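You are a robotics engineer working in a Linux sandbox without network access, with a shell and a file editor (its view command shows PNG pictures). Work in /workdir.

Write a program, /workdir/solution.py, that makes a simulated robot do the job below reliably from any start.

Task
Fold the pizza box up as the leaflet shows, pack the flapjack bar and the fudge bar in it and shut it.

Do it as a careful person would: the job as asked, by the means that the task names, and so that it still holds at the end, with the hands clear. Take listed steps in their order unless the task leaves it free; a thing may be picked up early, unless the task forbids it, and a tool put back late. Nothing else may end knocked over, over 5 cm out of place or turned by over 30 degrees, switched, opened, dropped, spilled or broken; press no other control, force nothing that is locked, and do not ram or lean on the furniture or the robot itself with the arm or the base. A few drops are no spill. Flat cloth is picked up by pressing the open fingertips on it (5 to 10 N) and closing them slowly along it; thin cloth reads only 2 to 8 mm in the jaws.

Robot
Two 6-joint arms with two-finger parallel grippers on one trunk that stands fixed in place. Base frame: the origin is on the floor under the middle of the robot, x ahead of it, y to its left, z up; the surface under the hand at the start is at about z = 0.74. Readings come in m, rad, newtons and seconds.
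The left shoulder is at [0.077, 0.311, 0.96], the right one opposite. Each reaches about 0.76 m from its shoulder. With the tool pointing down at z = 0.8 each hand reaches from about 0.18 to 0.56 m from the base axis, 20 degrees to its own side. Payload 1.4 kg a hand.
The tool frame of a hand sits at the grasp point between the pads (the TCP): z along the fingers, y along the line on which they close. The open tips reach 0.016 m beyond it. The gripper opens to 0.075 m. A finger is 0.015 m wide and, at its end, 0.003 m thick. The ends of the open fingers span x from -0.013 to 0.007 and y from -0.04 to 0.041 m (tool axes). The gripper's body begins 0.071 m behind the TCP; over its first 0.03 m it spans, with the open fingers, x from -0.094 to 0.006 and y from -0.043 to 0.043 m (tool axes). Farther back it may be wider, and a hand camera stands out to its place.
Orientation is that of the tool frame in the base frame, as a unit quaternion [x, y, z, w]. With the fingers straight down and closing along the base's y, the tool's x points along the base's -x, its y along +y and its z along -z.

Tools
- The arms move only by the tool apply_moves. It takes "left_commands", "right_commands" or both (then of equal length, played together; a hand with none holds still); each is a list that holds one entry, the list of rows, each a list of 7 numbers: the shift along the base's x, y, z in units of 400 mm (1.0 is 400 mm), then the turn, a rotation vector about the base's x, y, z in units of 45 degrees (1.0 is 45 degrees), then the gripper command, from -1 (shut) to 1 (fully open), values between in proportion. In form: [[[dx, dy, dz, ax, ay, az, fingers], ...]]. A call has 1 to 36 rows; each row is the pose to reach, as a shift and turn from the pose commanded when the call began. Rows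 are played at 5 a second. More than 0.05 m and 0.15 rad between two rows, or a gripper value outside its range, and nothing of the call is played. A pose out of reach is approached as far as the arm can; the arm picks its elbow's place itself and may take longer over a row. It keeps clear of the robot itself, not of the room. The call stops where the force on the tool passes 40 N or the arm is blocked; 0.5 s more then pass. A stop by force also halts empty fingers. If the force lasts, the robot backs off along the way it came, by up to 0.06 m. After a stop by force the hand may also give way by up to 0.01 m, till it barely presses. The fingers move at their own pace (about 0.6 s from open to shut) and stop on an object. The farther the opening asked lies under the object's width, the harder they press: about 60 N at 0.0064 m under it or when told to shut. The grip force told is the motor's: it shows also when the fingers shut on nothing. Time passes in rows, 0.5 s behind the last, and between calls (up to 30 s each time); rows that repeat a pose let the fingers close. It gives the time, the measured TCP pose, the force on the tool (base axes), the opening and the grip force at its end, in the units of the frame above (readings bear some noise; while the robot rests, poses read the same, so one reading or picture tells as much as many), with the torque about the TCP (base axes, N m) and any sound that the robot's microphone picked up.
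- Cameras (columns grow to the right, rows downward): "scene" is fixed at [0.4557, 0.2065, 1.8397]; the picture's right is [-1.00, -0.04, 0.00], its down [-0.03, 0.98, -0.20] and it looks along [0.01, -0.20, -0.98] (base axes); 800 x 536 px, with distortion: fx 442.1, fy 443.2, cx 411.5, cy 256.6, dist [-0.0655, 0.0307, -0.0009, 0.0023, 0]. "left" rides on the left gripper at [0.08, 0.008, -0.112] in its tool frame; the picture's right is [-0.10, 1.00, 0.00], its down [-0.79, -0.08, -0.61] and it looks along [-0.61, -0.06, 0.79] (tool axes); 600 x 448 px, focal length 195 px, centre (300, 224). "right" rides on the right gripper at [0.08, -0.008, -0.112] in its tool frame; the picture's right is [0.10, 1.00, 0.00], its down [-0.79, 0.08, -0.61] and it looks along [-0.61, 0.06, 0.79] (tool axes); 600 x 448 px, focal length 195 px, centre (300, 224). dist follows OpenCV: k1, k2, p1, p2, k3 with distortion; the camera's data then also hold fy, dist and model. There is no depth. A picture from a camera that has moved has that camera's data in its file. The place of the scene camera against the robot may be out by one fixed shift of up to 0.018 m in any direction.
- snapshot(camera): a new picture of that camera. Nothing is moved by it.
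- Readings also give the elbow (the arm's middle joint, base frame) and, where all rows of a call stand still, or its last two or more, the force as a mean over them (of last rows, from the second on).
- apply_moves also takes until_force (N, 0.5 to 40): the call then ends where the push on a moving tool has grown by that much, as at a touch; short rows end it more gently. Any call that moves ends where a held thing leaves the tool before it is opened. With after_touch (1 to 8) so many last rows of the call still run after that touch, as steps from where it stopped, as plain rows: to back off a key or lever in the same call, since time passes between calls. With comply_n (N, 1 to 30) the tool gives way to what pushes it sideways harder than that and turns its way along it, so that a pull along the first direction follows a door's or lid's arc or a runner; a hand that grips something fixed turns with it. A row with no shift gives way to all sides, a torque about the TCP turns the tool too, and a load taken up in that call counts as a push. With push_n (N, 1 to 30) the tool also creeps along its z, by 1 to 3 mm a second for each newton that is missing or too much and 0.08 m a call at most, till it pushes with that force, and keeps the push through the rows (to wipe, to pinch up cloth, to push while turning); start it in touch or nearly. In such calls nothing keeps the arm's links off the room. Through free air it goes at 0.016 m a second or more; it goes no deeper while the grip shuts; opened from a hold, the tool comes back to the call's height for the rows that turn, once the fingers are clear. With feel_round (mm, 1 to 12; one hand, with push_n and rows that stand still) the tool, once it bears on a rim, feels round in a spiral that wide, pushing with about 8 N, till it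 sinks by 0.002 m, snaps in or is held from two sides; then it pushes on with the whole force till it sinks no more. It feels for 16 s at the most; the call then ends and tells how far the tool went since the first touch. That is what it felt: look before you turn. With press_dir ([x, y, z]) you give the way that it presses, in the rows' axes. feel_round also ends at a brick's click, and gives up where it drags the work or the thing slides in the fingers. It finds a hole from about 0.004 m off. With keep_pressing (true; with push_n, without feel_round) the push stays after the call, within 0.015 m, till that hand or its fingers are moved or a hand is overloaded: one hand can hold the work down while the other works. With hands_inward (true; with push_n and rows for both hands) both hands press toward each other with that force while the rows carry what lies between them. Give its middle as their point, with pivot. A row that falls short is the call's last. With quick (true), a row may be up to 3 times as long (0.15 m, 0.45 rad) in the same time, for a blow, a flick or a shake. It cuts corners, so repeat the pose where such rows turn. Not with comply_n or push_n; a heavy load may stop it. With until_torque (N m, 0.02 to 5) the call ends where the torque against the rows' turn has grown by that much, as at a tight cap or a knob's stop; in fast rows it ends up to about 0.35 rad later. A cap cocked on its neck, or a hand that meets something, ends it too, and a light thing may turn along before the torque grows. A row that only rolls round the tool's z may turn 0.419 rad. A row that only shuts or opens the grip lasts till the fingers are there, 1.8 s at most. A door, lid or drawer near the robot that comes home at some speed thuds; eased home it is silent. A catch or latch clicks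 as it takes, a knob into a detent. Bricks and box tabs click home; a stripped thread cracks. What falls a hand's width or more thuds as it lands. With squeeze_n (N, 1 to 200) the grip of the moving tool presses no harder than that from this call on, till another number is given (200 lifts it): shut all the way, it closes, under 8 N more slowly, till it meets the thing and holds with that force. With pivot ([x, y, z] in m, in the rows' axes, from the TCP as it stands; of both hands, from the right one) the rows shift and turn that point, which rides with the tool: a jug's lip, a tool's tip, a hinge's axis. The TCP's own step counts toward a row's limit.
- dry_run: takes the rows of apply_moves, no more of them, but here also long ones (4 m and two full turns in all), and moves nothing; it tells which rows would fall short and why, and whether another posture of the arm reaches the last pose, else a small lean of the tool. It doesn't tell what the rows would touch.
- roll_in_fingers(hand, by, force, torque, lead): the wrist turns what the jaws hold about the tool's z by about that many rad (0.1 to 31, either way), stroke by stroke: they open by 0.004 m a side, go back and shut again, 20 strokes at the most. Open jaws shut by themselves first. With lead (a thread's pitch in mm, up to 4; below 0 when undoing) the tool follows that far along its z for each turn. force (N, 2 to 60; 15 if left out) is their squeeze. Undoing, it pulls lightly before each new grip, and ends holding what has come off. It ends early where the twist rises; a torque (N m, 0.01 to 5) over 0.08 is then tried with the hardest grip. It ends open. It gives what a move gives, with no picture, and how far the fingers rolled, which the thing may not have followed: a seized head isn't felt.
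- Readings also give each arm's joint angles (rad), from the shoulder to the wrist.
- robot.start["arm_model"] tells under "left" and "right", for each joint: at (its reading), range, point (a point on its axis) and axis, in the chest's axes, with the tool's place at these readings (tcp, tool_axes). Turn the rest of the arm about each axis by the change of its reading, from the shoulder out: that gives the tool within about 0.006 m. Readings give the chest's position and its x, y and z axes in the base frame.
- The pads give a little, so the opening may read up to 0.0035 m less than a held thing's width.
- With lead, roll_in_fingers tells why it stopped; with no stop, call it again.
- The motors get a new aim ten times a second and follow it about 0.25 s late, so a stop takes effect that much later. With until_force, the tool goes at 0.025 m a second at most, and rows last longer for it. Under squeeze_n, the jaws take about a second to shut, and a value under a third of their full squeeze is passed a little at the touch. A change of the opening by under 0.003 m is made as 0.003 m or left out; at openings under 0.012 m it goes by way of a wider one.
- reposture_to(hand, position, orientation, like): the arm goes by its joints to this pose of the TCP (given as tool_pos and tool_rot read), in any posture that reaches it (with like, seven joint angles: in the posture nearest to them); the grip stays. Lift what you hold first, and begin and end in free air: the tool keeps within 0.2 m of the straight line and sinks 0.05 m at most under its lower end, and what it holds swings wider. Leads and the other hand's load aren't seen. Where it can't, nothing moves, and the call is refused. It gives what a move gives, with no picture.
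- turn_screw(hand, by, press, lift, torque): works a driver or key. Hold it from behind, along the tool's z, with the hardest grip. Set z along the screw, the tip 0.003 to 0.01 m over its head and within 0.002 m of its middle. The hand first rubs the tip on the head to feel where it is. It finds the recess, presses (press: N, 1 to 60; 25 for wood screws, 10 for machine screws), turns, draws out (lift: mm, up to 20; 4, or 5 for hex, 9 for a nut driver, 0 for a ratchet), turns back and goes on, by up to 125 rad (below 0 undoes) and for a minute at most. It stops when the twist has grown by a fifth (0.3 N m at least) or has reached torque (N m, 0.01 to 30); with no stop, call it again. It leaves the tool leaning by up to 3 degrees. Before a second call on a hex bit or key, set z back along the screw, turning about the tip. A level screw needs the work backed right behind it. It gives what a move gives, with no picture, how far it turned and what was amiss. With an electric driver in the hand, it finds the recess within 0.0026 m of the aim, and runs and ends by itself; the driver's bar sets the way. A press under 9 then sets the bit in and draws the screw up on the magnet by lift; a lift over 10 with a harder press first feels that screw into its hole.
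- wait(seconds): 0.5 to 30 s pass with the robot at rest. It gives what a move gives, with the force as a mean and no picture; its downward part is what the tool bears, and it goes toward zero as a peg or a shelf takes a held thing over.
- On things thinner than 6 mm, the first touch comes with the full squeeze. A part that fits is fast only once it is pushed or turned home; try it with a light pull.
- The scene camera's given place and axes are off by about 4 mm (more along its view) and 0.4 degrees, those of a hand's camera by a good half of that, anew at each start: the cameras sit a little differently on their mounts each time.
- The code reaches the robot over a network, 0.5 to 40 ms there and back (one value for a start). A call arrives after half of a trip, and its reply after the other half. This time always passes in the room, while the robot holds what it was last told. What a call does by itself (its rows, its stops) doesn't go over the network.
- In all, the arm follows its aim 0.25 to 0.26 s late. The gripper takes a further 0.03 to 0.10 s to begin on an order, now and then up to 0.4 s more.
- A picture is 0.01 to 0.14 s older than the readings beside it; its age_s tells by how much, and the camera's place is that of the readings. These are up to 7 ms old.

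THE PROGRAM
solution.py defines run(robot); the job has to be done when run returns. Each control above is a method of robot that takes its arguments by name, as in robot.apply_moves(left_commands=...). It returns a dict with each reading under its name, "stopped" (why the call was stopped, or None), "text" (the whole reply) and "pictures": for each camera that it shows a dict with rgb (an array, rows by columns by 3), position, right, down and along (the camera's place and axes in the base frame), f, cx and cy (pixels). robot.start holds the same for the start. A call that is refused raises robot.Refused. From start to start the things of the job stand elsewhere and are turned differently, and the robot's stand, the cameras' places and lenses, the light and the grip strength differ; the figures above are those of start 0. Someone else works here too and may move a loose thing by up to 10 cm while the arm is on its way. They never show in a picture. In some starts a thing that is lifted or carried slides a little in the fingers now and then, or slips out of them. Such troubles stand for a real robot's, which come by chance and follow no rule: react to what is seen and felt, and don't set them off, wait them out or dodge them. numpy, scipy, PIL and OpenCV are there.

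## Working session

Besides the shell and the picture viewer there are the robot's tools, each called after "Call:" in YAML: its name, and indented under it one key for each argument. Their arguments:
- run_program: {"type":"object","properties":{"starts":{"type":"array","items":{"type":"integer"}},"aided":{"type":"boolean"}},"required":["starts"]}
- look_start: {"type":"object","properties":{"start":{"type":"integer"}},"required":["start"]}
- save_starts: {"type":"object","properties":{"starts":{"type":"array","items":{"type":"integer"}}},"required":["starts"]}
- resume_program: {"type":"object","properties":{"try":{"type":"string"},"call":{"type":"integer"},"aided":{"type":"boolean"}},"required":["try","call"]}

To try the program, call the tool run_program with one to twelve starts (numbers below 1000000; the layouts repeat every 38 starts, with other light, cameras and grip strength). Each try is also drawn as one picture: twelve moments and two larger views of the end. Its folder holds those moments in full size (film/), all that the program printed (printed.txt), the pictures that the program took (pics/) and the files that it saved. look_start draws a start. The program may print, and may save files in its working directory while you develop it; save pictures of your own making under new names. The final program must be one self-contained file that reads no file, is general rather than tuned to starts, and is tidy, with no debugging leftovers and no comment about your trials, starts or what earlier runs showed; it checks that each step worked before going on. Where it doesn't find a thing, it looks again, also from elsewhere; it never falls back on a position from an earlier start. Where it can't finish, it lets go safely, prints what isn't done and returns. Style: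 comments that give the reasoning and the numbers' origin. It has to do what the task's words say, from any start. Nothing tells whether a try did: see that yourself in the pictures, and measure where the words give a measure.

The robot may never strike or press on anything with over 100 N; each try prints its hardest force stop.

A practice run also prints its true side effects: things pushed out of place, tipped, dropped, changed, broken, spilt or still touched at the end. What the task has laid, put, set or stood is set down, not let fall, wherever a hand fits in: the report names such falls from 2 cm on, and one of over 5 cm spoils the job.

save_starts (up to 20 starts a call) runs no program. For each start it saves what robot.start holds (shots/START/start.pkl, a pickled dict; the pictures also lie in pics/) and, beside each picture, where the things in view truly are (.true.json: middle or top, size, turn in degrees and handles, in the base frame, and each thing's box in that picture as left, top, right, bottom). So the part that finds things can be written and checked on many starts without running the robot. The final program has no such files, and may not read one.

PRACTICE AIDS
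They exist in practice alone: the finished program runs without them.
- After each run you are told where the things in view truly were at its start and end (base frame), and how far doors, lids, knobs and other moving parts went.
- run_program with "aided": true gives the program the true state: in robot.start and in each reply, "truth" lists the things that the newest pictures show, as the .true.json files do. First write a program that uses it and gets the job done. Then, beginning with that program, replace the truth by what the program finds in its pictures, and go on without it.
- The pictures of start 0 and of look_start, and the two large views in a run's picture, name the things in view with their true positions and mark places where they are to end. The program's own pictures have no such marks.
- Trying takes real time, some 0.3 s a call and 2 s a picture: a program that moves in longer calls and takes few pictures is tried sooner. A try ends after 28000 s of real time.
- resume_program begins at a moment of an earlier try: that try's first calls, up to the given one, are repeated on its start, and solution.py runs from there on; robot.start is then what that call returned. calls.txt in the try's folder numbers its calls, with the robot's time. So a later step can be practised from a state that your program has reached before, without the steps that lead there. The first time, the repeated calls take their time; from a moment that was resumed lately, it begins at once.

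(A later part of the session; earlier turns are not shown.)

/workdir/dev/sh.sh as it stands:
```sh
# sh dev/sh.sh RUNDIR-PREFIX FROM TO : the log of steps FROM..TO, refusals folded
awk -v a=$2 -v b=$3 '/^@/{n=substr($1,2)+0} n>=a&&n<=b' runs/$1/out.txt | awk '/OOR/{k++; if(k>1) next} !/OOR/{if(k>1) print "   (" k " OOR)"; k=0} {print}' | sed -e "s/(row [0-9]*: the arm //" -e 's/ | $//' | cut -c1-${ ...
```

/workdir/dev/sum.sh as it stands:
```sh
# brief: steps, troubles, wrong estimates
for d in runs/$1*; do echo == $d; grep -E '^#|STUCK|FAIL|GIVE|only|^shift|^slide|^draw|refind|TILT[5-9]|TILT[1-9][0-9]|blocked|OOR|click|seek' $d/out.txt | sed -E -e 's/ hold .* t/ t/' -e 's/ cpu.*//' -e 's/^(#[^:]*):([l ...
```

Call:
run_program:
  starts: [26,9]
  aided: true

```text
start 26: the program ran to its end; ended at 1264 s after 571 calls; force stops 2, the hardest at 40 N; side effects: none; picture: runs/072_start26/film.png
truly, at the start (base frame, m): pizza box middle [0.404, -0.175, 0.741], turned 175.0 degrees; flapjack bar middle [0.431, 0.183, 0.748], turned 121.0 degrees; pizza box inside top [0.404, -0.176, 0.743], turned 175.0 degrees; fudge bar middle [0.575, 0.191, 0.748], turned 79.0 degrees; pizza box right side middle [0.292, -0.164, 0.741], turned to -0.0 degrees (shut 90.0, open 0.0); pizza box right front ear middle [0.303, -0.047, 0.741], turned to -0.0 degrees (shut 90.0, open 0.0); pizza box right back ear middle [0.281, -0.281, 0.741], turned to 0.0 degrees (shut 90.0, open 0.0); pizza box front wall middle [0.416, -0.057, 0.741], turned to -0.0 degrees (shut 90.0, open 0.0); pizza box wall top middle [0.419, -0.027, 0.741], turned to -0.0 degrees (shut 90.0, open 0.0); pizza box back wall middle [0.393, -0.292, 0.741], turned to -0.0 degrees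 (shut 90.0, open 0.0); pizza box inner wall middle [0.421, 0.002, 0.741], turned to -0.0 degrees (shut 90.0, open 0.0); pizza box left side middle [0.517, -0.185, 0.741], turned to 0.0 degrees (shut 90.0, open 0.0); pizza box left front ear middle [0.528, -0.068, 0.741], turned to -0.0 degrees (shut 90.0, open 0.0); pizza box right lid wing middle [0.28, -0.399, 0.741], turned to 0.0 degrees (shut 90.0, open 0.0); pizza box left back ear middle [0.506, -0.302, 0.741], turned to 0.0 degrees (shut 90.0, open 0.0); pizza box lid middle [0.382, -0.405, 0.741], turned to 0.0 degrees (shut 90.0, open 0.0)
truly, at the end (base frame, m): pizza box middle [0.475, -0.043, 0.741], turned 178.0 degrees; flapjack bar middle [0.433, -0.039, 0.751], turned 89.0 degrees; pizza box right back ear middle [0.416, -0.13, 0.768], turned to 90.2 degrees (shut 90.0, open 0.0); pizza box back wall middle [0.473, -0.136, 0.768], turned to 88.2 degrees (shut 90.0, open 0.0); pizza box right lid wing middle [0.393, -0.045, 0.77], turned to 89.8 degrees (shut 90.0, open 0.0); pizza box right side middle [0.389, -0.041, 0.768], turned to 89.6 degrees (shut 90.0, open 0.0); pizza box lid middle [0.475, -0.05, 0.791], turned to 94.0 degrees (shut 90.0, open 0.0); pizza box wall top middle [0.478, 0.045, 0.795], turned to 81.5 degrees (shut 90.0, open 0.0)
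truly, parts that move: pizza box right side turns from 90 (shut) to 0 (open) degrees: -0 at the start, -0 to 140.5 on the way, 89.6 at the end; pizza box right front ear turns from 90 (shut) to 0 (open) degrees: -0 at the start, -8.9 to 151.2 on the way, 89.6 at the end; pizza box right back ear turns from 90 (shut) to 0 (open) degrees: 0 at the start, -9.1 to 163.1 on the way, 90.2 at the end; pizza box front wall turns from 90 (shut) to 0 (open) degrees: -0 at the start, -0.2 to 91 on the way, 89.5 at the end; pizza box wall top turns from 90 (shut) to 0 (open) degrees: -0 at the start, -0 to 82.9 on the way, 81.5 at the end; pizza box back wall turns from 90 (shut) to 0 (open) degrees: -0 at the start, -2.6 to 90.5 on the way, 88.2 at the end; pizza box inner wall turns from 90 (shut) to 0 (open) degrees: -0 at the start, -0 to 123.2 on the way, 97.7 at the end; pizza box left side turns from 90 (shut) to 0 (open) degrees: 0 at the start, 0 to 139.2 on the way, 89.6 at the end
The box is folded, packed and shut.

start 9: the program ran to its end; ended at 1512 s after 680 calls; force stops 1, the hardest at 40 N; side effects: none; picture: runs/072_start9/film.png
truly, at the start (base frame, m): pizza box middle [0.403, -0.129, 0.741], turned 116.0 degrees; flapjack bar middle [0.57, 0.179, 0.748], turned 94.0 degrees; pizza box inside top [0.401, -0.129, 0.743], turned 116.0 degrees; fudge bar middle [0.67, 0.077, 0.748], turned 99.0 degrees; pizza box back wall middle [0.296, -0.181, 0.741], turned to -0.0 degrees (shut 90.0, open 0.0); pizza box left back ear middle [0.347, -0.282, 0.741], turned to 0.0 degrees (shut 90.0, open 0.0); pizza box left side middle [0.453, -0.23, 0.741], turned to 0.0 degrees (shut 90.0, open 0.0); pizza box right back ear middle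 [0.247, -0.079, 0.741], turned to 0.0 degrees (shut 90.0, open 0.0); pizza box right side middle [0.352, -0.027, 0.741], turned to 0.0 degrees (shut 90.0, open 0.0); pizza box lid middle [0.195, -0.231, 0.741], turned to 0.0 degrees (shut 90.0, open 0.0); pizza box left lid wing middle [0.238, -0.325, 0.741], turned to 0.0 degrees (shut 90.0, open 0.0); pizza box front wall middle [0.509, -0.076, 0.741], turned to -0.0 degrees (shut 90.0, open 0.0); pizza box right lid wing middle [0.147, -0.14, 0.741], turned to 0.0 degrees (shut 90.0, open 0.0); pizza box left front ear middle [0.558, -0.178, 0.741], turned to -0.0 degrees (shut 90.0, open 0.0); pizza box wall top middle [0.535, -0.063, 0.741], turned to -0.0 degrees (shut 90.0, open 0.0); pizza box right front ear middle [0.458, 0.025, 0.741], turned to -0.0 degrees (shut 90.0, open 0.0)
truly, at the end (base frame, m): pizza box middle [0.437, -0.007, 0.741], turned 179.0 degrees; flapjack bar middle [0.402, -0.008, 0.751], turned -91.0 degrees; pizza box right back ear middle [0.378, -0.094, 0.768], turned to 91.7 degrees (shut 90.0, open 0.0); pizza box back wall middle [0.436, -0.1, 0.768], turned to 87.9 degrees (shut 90.0, open 0.0); pizza box wall top middle [0.437, 0.081, 0.795], turned to 81.7 degrees (shut 90.0, open 0.0); pizza box front wall middle [0.437, 0.085, 0.768], turned to 89.5 degrees (shut 90.0, open 0.0); pizza box inner wall middle [0.437, 0.078, 0.769], turned to 97.5 degrees (shut 90.0, open 0.0); pizza box lid flap middle [0.437, 0.073, 0.77], turned to 86.9 degrees (shut 90.0, open 0.0); pizza box right lid wing middle [0.354, -0.01, 0.772], turned to 89.8 degrees (shut 90.0, open 0.0); pizza box right side middle [0.35, -0.006, 0.768], turned to 89.6 degrees (shut 90.0, open 0.0); pizza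 box lid middle [0.437, -0.014, 0.793], turned to 93.0 degrees (shut 90.0, open 0.0)
truly, parts that move: pizza box back wall turns from 90 (shut) to 0 (open) degrees: -0 at the start, -1.3 to 90.6 on the way, 87.9 at the end; pizza box left back ear turns from 90 (shut) to 0 (open) degrees: 0 at the start, -25.4 to 170.6 on the way, 91.9 at the end; pizza box left side turns from 90 (shut) to 0 (open) degrees: 0 at the start, 0 to 145.5 on the way, 89.6 at the end; pizza box right back ear turns from 90 (shut) to 0 (open) degrees: 0 at the start, -13.8 to 164.1 on the way, 91.7 at the end; pizza box right side turns from 90 (shut) to 0 (open) degrees: 0 at the start, 0 to 141.3 on the way, 89.6 at the end; pizza box lid turns from 90 (shut) to 0 (open) degrees: 0 at the start, -2.7 to 93 on the way, 93 at the end; pizza box left lid wing turns from 90 (shut) to 0 (open) degrees: 0 at the start, 0 to 154.2 on the way, 91.2 at the end; pizza box front wall turns from 90 (shut) to 0 (open) degrees: -0 at the start, -1 to 90.6 on the way, 89.5 at the end
The box is folded, packed and shut.
```

```bash
cd /workdir; sh dev/sum.sh 072 | fold -w 4000
```

```text
== runs/072_start26
#pinch side- 13r t32;pinch side+ only -3;shift 393,-176,86 -> 440,-110,75;#pinch side+ 7r t122;#crease side+ 10r t164;#crease side- 12r t201;#crease side- 14r t233;#turn bear+ 9r t267;#turn bear- 11r t301;#turn fear+ 11l t350;#turn fear- 8l t390;pinch inner only -0;shift 443,-117,76 -> 425,-125,90;#pinch inner 9r t442;#true side+ 14r t465;#true side- 13r t488;#true side- 11r t515;#turn fear- 14l t533;#true side+ 15r t577;#true side- 14r t600;roll the front only 1;shift 426,-125,90 -> 410,-95,82;#roll the front 8l t665;roll the front only 5;#roll the front 5l t721;click, click; loose l 93,-25,4 e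 4,-3,-7 F 0,-1,4 w14/0 | top=83 inner=97 TILT6;pinch wing+ only -12;shift 407,-92,84 -> 515,10,52;#pinch wing+ 13r t821;#pinch wing- 13r t867;#crease wing+ 15l t907;#crease wing- 14r t934;pinch flap only -9;shift 510,11,52 -> 470,-50,90;#crease wing- 9r t982; !! row 6 (left hand): the arm was blocked (hand on som ;#pinch flap 13r t1013;#raise the back 7r t1059;#pack the flapjack 0 t1100;#pack the fudge 0 t1129;#pack the fudge 0 t1142;#shut the lid 13r t1162;#check the lid 0 t1225;
The box is folded, packed and shut.
== runs/072_start9
#pinch side- 13r t30;#pinch side+ 13r t81;#crease side+ 12r t140;9x OOR right other arm;STUCK an arm cannot follow its way;OOR left other arm;#crease side- 14r t193;turn bear+ only 4;#turn bear+ 4r t224;9x OOR right other arm;STUCK an arm cannot follow its way;#crease side+ 15l t290;#turn bear+ 8l t324;14x OOR left other arm;STUCK an arm cannot follow its way;#turn bear+ 11r t383;#turn bear- 8r t428;#turn fear+ 11l t465;#turn fear+ 11l t507;turn fear- only 1;shift 406,-149,24 -> 410,-95,75;#turn fear- 7l t576;#pinch inner 11l t615;#true side+ 14l t669;#true side- 14r t692;#turn fear- 14l t734;#true side- 12r t770;#true side+ 14r t796;roll the front only -1;shift 402,-94,73 -> 410,-80,52;#roll the front 6l t853;roll the front only -0;shift 401,-83,54 -> 410,-125,52;#roll the front 6l t943;click, click;pinch wing+ only -16;shift 411,-120,53 -> 530,-5,45;#pinch wing+ 12r t1024;#pinch wing- 13r t1082;#crease wing+ 14l t1134;#crease wing- 14r t1161;pinch flap only -11;shift 531,-6,47 -> 440,-5,90;#true bear- 9r t1216;#pinch flap 12r t1251;#raise the back 12r t1292;#pack the flapjack 0 t1330;#pack the fudge 0 t1368;draw 4 left 25,-5,101,47,-20,6;seek fudge 0.69 672,80,94 true 670,77,748,99,0;#pack the fudge 0 t1383;draw 4 left 25,-2,104,42,-10,-38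;seek fudge 0.72 604,108,110 true 603,108,748,109,0;#pack the fudge 0 t1398;#shut the lid 13r t1420;#check the lid 0 t1480;
The box is folded, packed and shut.
```

```bash
cd /workdir; ls runs | tail -4; cp solution.py dev/solution_072.py; cp -r src dev/src_072; sh dev/sh.sh 072_start26 17 22 170
```

```text
070_start9
071_start9
072_start26
072_start9
@17 577.0
#true side+ 15:r,1,0,0,-12 hold 110,-3,0,13,-17,45 t577 cpu58
  v68l  0.80/194  
    hold l 116,-1,0 e 5,1,-2 F 0,0,20 w0/41
  v69r  0.84/172  
    at102 r -1,87,41 e 0,7,2 F 1,5,2 w34/1 | side+=92
    held r -1,87,41 e -1,7,2 F 0,6,2 w34/1
  v70r  0.88/165 side+=83 
@18 600.1
#true side- 14:r,-1,-23,-1,1 hold 28,31,0,16,-5,-60 t600 cpu60
  v71l  0.94/150  
    hold l 30,36,1 e 0,3,-1 F 0,0,21 w0/41
  v72r  0.89/147  
    at102 r -24,-83,33 e -1,-3,-7 F 1,-6,-1 w34/1 | side-=92
    held r -24,-83,33 e 0,-3,-6 F 0,-7,-2 w34/1
  v73r  0.88/140 side-=83 
@19 627.0
roll the front only 1
  places 5 best 8
shift 426,-125,90 -> 410,-95,82 4:s,r,1,1,0,0 side+ 1
  v74r  0.88/173  
    grasp r 0,92,35 e -1,1,-2 F -1,0,1 w3/12
    there r 41,105,36 e 0,-1,-1 F -2,1,2 w3/12 | B411,-91,83
  v75r  0.86/168  
@20 664.6
#roll the front 8:l,1,45,-28,-28 hold -42,4,0,11,5,-2 t665 cpu77
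  v76r  0.90/208  
    hold r -47,9,0 e -6,5,-3 F -1,0,19 w0/39
  v77l  0.80/121  
    80 l 159,45,43 e 5,0,-2 F 3,1,-3 w0/41 | front=10 top=20 inner=46
    115 l 123,46,67 e 1,1,-1 F 5,0,0 w18/0 | front=40 top=24 inner=58
    148 l 81,46,77 e -3,1,3 F 2,2,2 w60/0 | front=78 top=20 inner=50 fear+=87
    180 l 63,45,58 e 2,0,-2 F 3,3,7 w56/0 | front=91 top=30 inner=69 fear+=95 fear-=96
   !! row 9 (left hand): the held thing left the tool|ose 
    205 l 58,43,46 e -1,-2,0 F 1,0,5 w37/2 | top=27 inner=91 fear+=92 fear-=92
    down l 88,43,36 e -5,-3,17 F 6,5,15 w28/14 | inner=109
    hard l 91,40,37 e -2,-6,20 F 2,2,11 w17/41 | top=39 inner=117 side+=86 side-=86 fear+=90 fear-=90
  v78l  0.86/166 front=51 top=16 inner=63 side+=83 side-=83 fear+=86 fear-=86 B406,-97,84 ERR front:47~2 top:38~6
  v79l  0.92/155  ERR top:33~5 inner:49~5
  v80l  0.89/131  ERR top:33~5 inner:49~5
@21 721.0
roll the front only 5
  places 16 best 9
#roll the front 5:l,1,-20,-8,-40 hold -26,-1,0,21,7,-24 t721 cpu108
  v81r  0.87/221  ERR top:33~5 inner:50~5
    hold r -31,3,0 e -5,5,-3 F -3,1,22 w0/41
  v82l  0.79/101  ERR top:32~5 inner:50~5
    148 l 84,-16,70 e 0,4,-4 F 3,4,1 w60/0 | front=66 top=18 inner=74
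    180 l 68,-17,56 e 8,3,-4 F 4,5,5 w57/0 | front=79 top=22 inner=86 fear+=96 fear-=93
    205 l 58,-21,38 e -2,-1,-8 F 2,5,2 w37/1 | front=88 top=25 inner=103 fear+=89 fear-=89
    down l 89,-20,29 e -1,4,10 F 5,3,8 w25/14 | top=35 inner=113 side+=85 side-=85
    hard l 93,-23,29 e 2,-1,12 F 3,5,2 w8/49 | front=91 top=56 inner=123 side+=88 side-=88
    eased l 89,-24,5 e 1,-3,-7 F 1,1,3 w10/6 | top=57 inner=121
press -7 86,22,52,36,19,-97
  v83r  0.93/115 top=60 inner=119 ERR top:82~2 inner:97~2
    15 r 86,24,53 e 0,2,-2 F -5,4,18 w2/0 | back=-2 TILT3
    30 r 84,27,44 e -2,5,-10 F -8,6,30 w1/0 | top=65 inner=115 TILT4
   !!  ['heard: click, click']
    loose l 93,-25,4 e 4,-3,-7 F 0,-1,4 w14/0 | top=83 inner=97 TILT6
  v84l  0.86/151 back=-0 B405,-91,84 
@22 804.4
pinch wing+ only -12
  places 1 best 13
shift 407,-92,84 -> 515,10,52 4:s,l,-1,1,-3,0 side+ 1
  v85l  0.67/138  
    grasp l 2,88,32 e 1,1,-5 F 3,2,0 w3/23
    there l 159,-22,35 e 0,1,-2 F -1,-2,1 w2/23 | B510,8,53 TILT1
  v86l  0.64/126  
```

View /workdir/runs/072_start26/film.png

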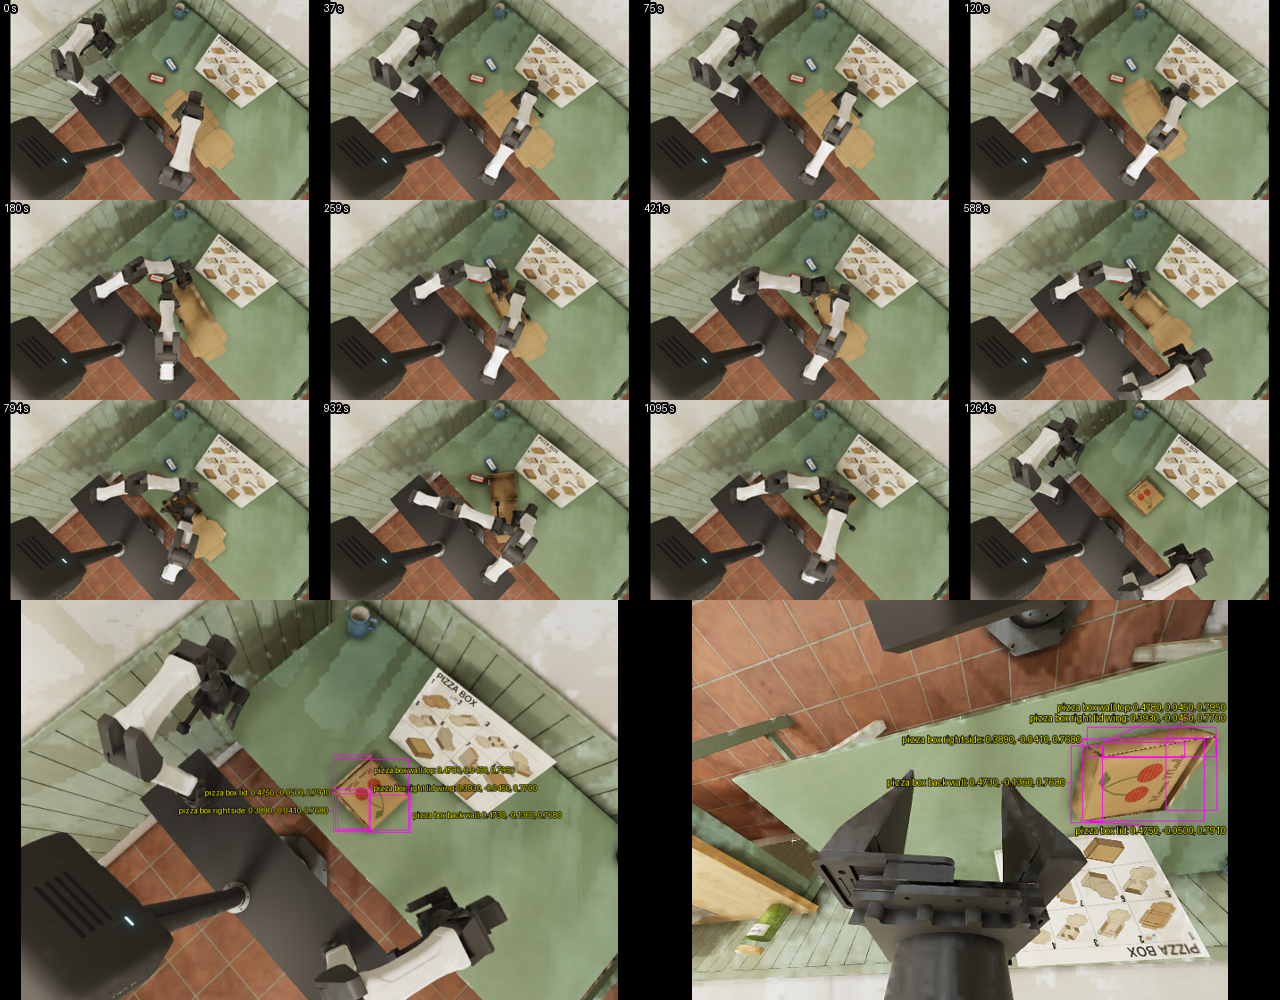

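```bash
cd /workdir; sh dev/sh.sh 072_start26 27 40 150 | grep -v '^  v[0-9]*[lr]  [0-9./]*  $'
```

```text
@27 961.2
pinch flap only -9
  places 1 best 13
shift 510,11,52 -> 470,-50,90 4:s,l,-1,1,-8,0 side+ 1
    grasp l 0,89,34 e -1,1,-3 F -1,-1,2 w3/11
    there l -125,67,35 e 1,4,-2 F 2,2,1 w3/11 | B466,-41,90
@28 982.0
#crease wing- 9:r,1,-242,0,-1 hold -182,20,0,40,-12,-63 t982 cpu130
   !! row 6 (left hand): the arm was blocked (hand on som 
    hold l -184,18,16 e 0,0,0 F -1,-2,1 w0/39 | B474,-53,91
    at130 r -244,-72,21 e -2,-7,-6 F 1,1,1 w34/1 | wing-=104
    held r -243,-61,17 e -4,-20,-2 F 0,-6,2 w34/2 | wing-=123 B474,-53,89
  v105r  0.90/104 wing-=87 
@29 1012.9
#pinch flap 13:r,-1,31,0  t1013 cpu131
    catch r -338,34,-4 e 0,3,-2 F -2,-3,23 w50/14
    d6 50,43,48 r -314,32,-4 e -2,1,0 F -3,-1,21 w41/14 | flap=47
  v107r  0.93/166 flap=22 
    d26 70,28,56 r -294,33,-4 e -3,3,-2 F -2,1,19 w40/3 | flap=56 B474,-44,88
  v108r  0.93/181 flap=31 
    d31 102,24,38 r -284,34,-3 e 4,3,0 F -2,-2,18 w28/0 | flap=107
  v109r  0.93/210 flap=65 
@30 1058.7
#raise the back 7:r,w,1,138,-14,-15 hold -5,13,0,19,-5,17 t1059 cpu135
    hold l 0,20,0 e 6,14,-3 F 2,3,22 w0/41
    grasp r -283,82,25 e 0,0,-2 F -1,3,1 w3/11
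    20 r -265,82,88 e 1,0,-5 F 1,3,-5 w3/10 | back=16 lid=5
    40 r -225,83,142 e -1,1,-4 F 0,-1,-7 w3/10 | back=36
    60 r -176,82,180 e -9,0,-3 F -3,1,-5 w3/10 | back=58 lid=-1 flap=54
    80 r -114,82,200 e -15,0,2 F -6,3,-4 w3/11 | back=77 lid=-4 flap=33
    back r -213,81,158 e -1,-1,4 F 1,1,2 w3/10 | back=39 lid=7 flap=51
  v112r  0.45/72 back=28 ERR flap:66~2
@31 1099.6
#pack the flapjack 0  t1100 cpu137
6:l,-2,34,180,180,-1,0,-24,5
bar 0.64 432,180,120 436,176,120 true 431,183,748,121,0
    down l 225,46,16 e -2,-7,3 F 0,2,0 w75/0 | lid=-1
    grip l 227,49,11 e 0,-3,-2 F -1,-2,5 w48/6
    over l 0,41,108 e 3,6,-8 F 6,8,-2 w48/6
    set l 1,43,14 e 4,9,1 F 1,0,7 w48/7
bar 0.61 -2,44,2 -2,34,180 true 433,-40,751,89,0
@32 1129.1
#pack the fudge 0  t1129 cpu139
4:l,-2,-34,360,0,-1,0,-28,-9
bar 0.55 580,188,80 584,184,78 true 575,191,748,79,0
    down l 240,-90,13 e 0,4,-3 F 0,8,4 w75/0
    grip l 240,-90,13 e 1,4,-2 F 0,-4,0 w48/7
   !! row 8 (left hand): the held thing left the tool|ose 
bar 0.59 239,-98,-4 -2,-34,360 true 580,191,748,80,0
@33 1142.0
#pack the fudge 0  t1142 cpu140
5:l,-2,-34,360,0,-1,0,-31,-6
bar 0.56 580,192,80 584,188,84 true 580,191,748,80,0
    down l 242,-93,15 e -1,1,0 F 0,-2,0 w75/0
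    grip l 241,-94,15 e -3,0,0 F 0,-7,0 w48/6
    over l 0,-30,113 e 2,4,-4 F -5,-11,0 w48/7
    set l -2,-32,17 e 0,2,3 F 1,0,2 w48/6
bar 0.51 -7,-31,-4 -2,-34,360 true 509,-48,751,88,0
@34 1162.5
#shut the lid 13:r,-1,0,-14,-40 hold 89,-3,52,11,-22,47 t1162 cpu143
  v113l  0.88/176  ERR flap:66~2
    hold l 95,3,52 e 6,8,-3 F 1,7,13 w4/2
  v114r  0.73/89  ERR flap:66~2
    under r -290,0,43 e 2,-1,-4 F -2,-1,-2 w0/37
    40 r -247,0,111 e 4,0,2 F -2,-2,0 w0/36 | back=40
    70 r -158,-1,171 e 1,-2,-1 F -2,-3,0 w0/37 | back=66 lid=5
    110 r -69,-2,137 e -4,-3,1 F -1,0,2 w0/36 | back=90 lid=15
    130 r -42,-1,116 e -1,-2,0 F -3,3,1 w0/36 | lid=38
    159 r -17,-1,84 e 0,-1,1 F -1,0,3 w0/37 | lid=68
tuck 14:1,0,-5
  v115l  0.72/106  ERR flap:66~3
    on l 99,-3,107 e -1,-4,4 F 3,5,0 w0/41 | flap=57
    0.5 l 82,2,88 e -1,2,-4 F 5,6,0 w0/41 | lid=70 flap=89
    1 l 68,3,90 e -1,3,0 F 6,6,-2 w0/41 | flap=114
    set l 69,3,91 e 0,3,0 F 5,6,-1 w0/41 | back=89
    in l 74,3,60 e -8,10,0 F 1,0,1 w0/41 | back=87 lid=82 flap=107 bear+=89
    in r -15,-1,70 e -3,-6,1 F -3,-1,4 w0/36
    deeper r -14,-1,67 e -3,-5,5 F -4,1,6 w0/36
    home r -13,-2,49 e -3,-6,-4 F -1,2,11 w0/37 | lid=94 flap=86 side+=90 side-=90
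  v116r  0.48/66 back=88 
@35 1224.8
#check the lid 0  t1225 cpu147
  v117r  0.53/79  ERR lid:89~1
```

```bash
cd /workdir; sh dev/sh.sh 072_start9 3 8 190 | grep -v '^  v[0-9]*[lr]  [0-9./]*  $'
```

```text
@3 140.1
#crease side+ 12:r,1,23,0,-12 hold -70,-26,0,29,15,-34 t140 cpu9
    hold l -74,-22,-2 e -6,2,-4 F -2,3,22 w0/41
    at130 r 25,59,34 e 2,-5,0 F 2,3,0 w34/1 | side+=126
    8 r 25,50,27 e 4,-16,1 F 3,6,8 w34/2 | side+=140 fear+=-10 bear+=-10
    held r 25,49,26 e 4,-18,0 F 2,7,7 w34/2 | fear+=-14 bear+=-14
  v19r  0.90/102 side+=83 fear+=-1 bear+=-1 ERR bear+:-21~13
  v20r  0.91/96  ERR bear+:-21~9
  v21r  0.86/60  ERR bear+:-21~9
   !!  ['right OOR: row 12 would meet the other arm; short by 0.009 m and 0.07 rad)']
   (9 OOR)
STUCK an arm cannot follow its way
   !!  ['left OOR: row 1 would meet the other arm; short by 0.039 m and 0.105 rad)']
@4 193.1
#crease side- 14:r,-1,-34,1,-12 hold -69,0,0,23,-3,-100 t193 cpu12
  v22l  0.87/129  ERR bear+:-6~4
    hold l -72,5,0 e -3,5,-3 F -1,6,23 w0/38
  v23r  0.76/69 B402,-147,23 ERR bear+:-6~4
    at130 r -34,-64,33 e 0,0,0 F -1,-3,2 w34/1 | side-=126
    8 r -34,-54,29 e 2,2,3 F 1,-7,8 w34/2 | side-=139 fear-=-9 bear-=-9
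    12 r -34,-53,27 e 2,4,1 F -1,-7,11 w34/2 | side-=143 fear-=-18 bear-=-18
    held r -34,-52,26 e 1,5,0 F -1,-6,11 w34/2 | side-=146 fear-=-26 bear-=-25
  v24r  0.79/71 side-=85 fear-=-10 bear-=-10 ERR fear-:-21~19 bear+:-6~4
  v25r  0.82/119  ERR bear+:-6~4
@5 224.1
turn bear+ only 4
  places 16 best 8
#turn bear+ 4:r,-10,7,50,25,0,25 hold 125,36,0,26,-24,-1 t224 cpu62
  v26l  0.83/127  ERR bear+:-6~4
    hold l 123,40,-2 e 0,4,-4 F 1,1,22 w0/38
   !!  ['right OOR: row 18 would meet the other arm; short by 0.008 m and 0.035 rad)']
   (3 OOR)
   !!  ['right OOR: row 1 would meet the other arm; short by 0.021 m and 0.105 rad)']
   (6 OOR)
STUCK an arm cannot follow its way
@6 289.9
#crease side+ 15:l,1,26,0,-12 hold -71,-12,0,14,6,-24 t290 cpu64
    hold r -77,-12,4 e -7,-1,1 F -1,-1,23 w0/40
    at130 l 26,68,35 e 0,4,2 F -3,7,2 w34/1 | side+=122
    8 l 25,59,27 e -2,6,1 F -4,13,8 w34/1 | side+=138 fear+=-6 bear+=-6
    12 l 26,59,26 e -1,6,0 F 0,7,10 w34/1 | fear+=-10 bear+=-10
    held l 26,59,25 e -1,6,-1 F 0,8,10 w34/1 | side+=140 fear+=-12 bear+=-12
  v31l  0.91/102 side+=83 fear+=-1 bear+=-1 ERR fear+:-21~11 bear+:-21~15
  v32l  0.75/110  ERR fear+:-21~11
@7 323.9
#turn bear+ 8:l,25,-8,-6,16,0,24 hold 43,-40,0,-4,23,64 t324 cpu76
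    hold r 38,-40,2 e -6,0,0 F -1,-1,18 w0/41
    at50 l -120,61,22 e 1,4,-2 F 1,7,2 w0/38 | bear+=49
   !!  ['left OOR: row 8 would meet the other arm; short by 0.008 m and 0.087 rad)']
   (6 OOR)
    at160 l -78,41,26 e -30,-26,8 F 0,5,1 w0/38 | bear+=106
   !!  ['left OOR: row 1 would meet the other arm; short by 0.01 m and 0.105 rad)']
   (6 OOR)
  v36l  0.82/193 side+=79 bear+=62 
   !!  ['left OOR: row 7 would meet the other arm; short by 0.026 m and 0.017 rad)']
   (2 OOR)
STUCK an arm cannot follow its way
@8 382.8
#turn bear+ 11:r,-6,8,16,27,0,20 hold 110,46,0,20,-26,-36 t383 cpu81
    hold l 109,50,-1 e 0,5,-4 F -2,3,21 w0/41
    at160 r -47,77,35 e 1,7,4 F -4,-1,0 w0/41 | side+=72 bear+=164
    held r -48,72,30 e 0,8,3 F -2,1,1 w0/40 | bear+=162
  v39r  0.81/153 bear+=94 
```

```bash
cd /workdir; cat dev/leaf.py | head -30; ls view pics | head -30; find . -name '*leaf*' | head; head -c 1500 runs/072_start9/calls.txt
```

```text
import pickle,cv2,numpy as np
st=pickle.load(open('shots/27/start.pkl','rb'))
im=st['pictures']['scene']['rgb'][:,:,::-1]
print({k:v for k,v in st['pictures']['scene'].items() if k!='rgb'})
print({k:v for k,v in st['pictures']['left'].items() if k!='rgb'})
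cv2.imwrite('view/a.png',cv2.resize(im[0:290,150:470],None,fx=4,fy=4,interpolation=cv2.INTER_CUBIC))
pics:

view:
a.jpg
a.png
m0.jpg
m1.jpg
m2.jpg
m3.jpg
tmpl.png
./dev/leaf.py
1 1.8 s apply_moves
2 3.9 s apply_moves
3 3.9 s snapshot
4 5.5 s snapshot
5 5.5 s snapshot
6 10.1 s apply_moves
7 10.2 s snapshot
8 13.9 s apply_moves
9 13.9 s snapshot
10 17.8 s apply_moves
11 20.2 s apply_moves
12 20.2 s snapshot
13 26.2 s apply_moves
14 26.2 s snapshot
15 29.6 s apply_moves
16 34.1 s apply_moves
17 34.1 s snapshot
18 35.6 s apply_moves
19 39.1 s apply_moves
20 41.9 s apply_moves
21 44.4 s wait
22 47.4 s apply_moves
23 47.4 s snapshot
24 51.5 s apply_moves
25 51.5 s snapshot
26 55.1 s apply_moves
27 56.1 s apply_moves
28 61.1 s apply_moves
29 63.6 s wait
30 65.8 s apply_moves
31 65.8 s snapshot
32 67.0 s apply_moves
33 74.4 s apply_moves
34 75.3 s apply_moves
35 77.8 s wait
36 80.8 s apply_moves
37 80.8 s snapshot
38 83.5 s apply_moves
39 83.5 s snapshot
40 85.0 s apply_moves
41 88.8 s apply_moves
42 91.8 s apply_moves
43 94.3 s wait
44 97.2 s apply_moves
45 97.3 s snapshot
46 101.3 s apply_moves
47 101.3 s snapshot
48 104.2 s apply_moves
49 104.2 s snapshot
50 107.1 s apply_moves
51 108.0 s apply_moves
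52 115.3 s apply_moves
53 117.9 s wait
54 120.6 s apply_moves
55 120.6 s snapshot
56 121.8 s apply_moves
57 130.0 s apply_moves
58 131.2 s apply_moves
59 132.8 s apply_moves
60 137.3 s wait
61 140.1 s apply_moves
62 140.1 s snapshot
63 145.3 s apply_moves
64 150.3 s apply_moves
65 150.3 s snapshot
66 151.9 s apply_moves
67 153.4 s apply_moves
68 158.1 s apply_moves
69 158.1 s snapshot
70 159.5 s apply_moves
71 161.6 s apply_moves
72 163.0 s apply_moves
73 16
```

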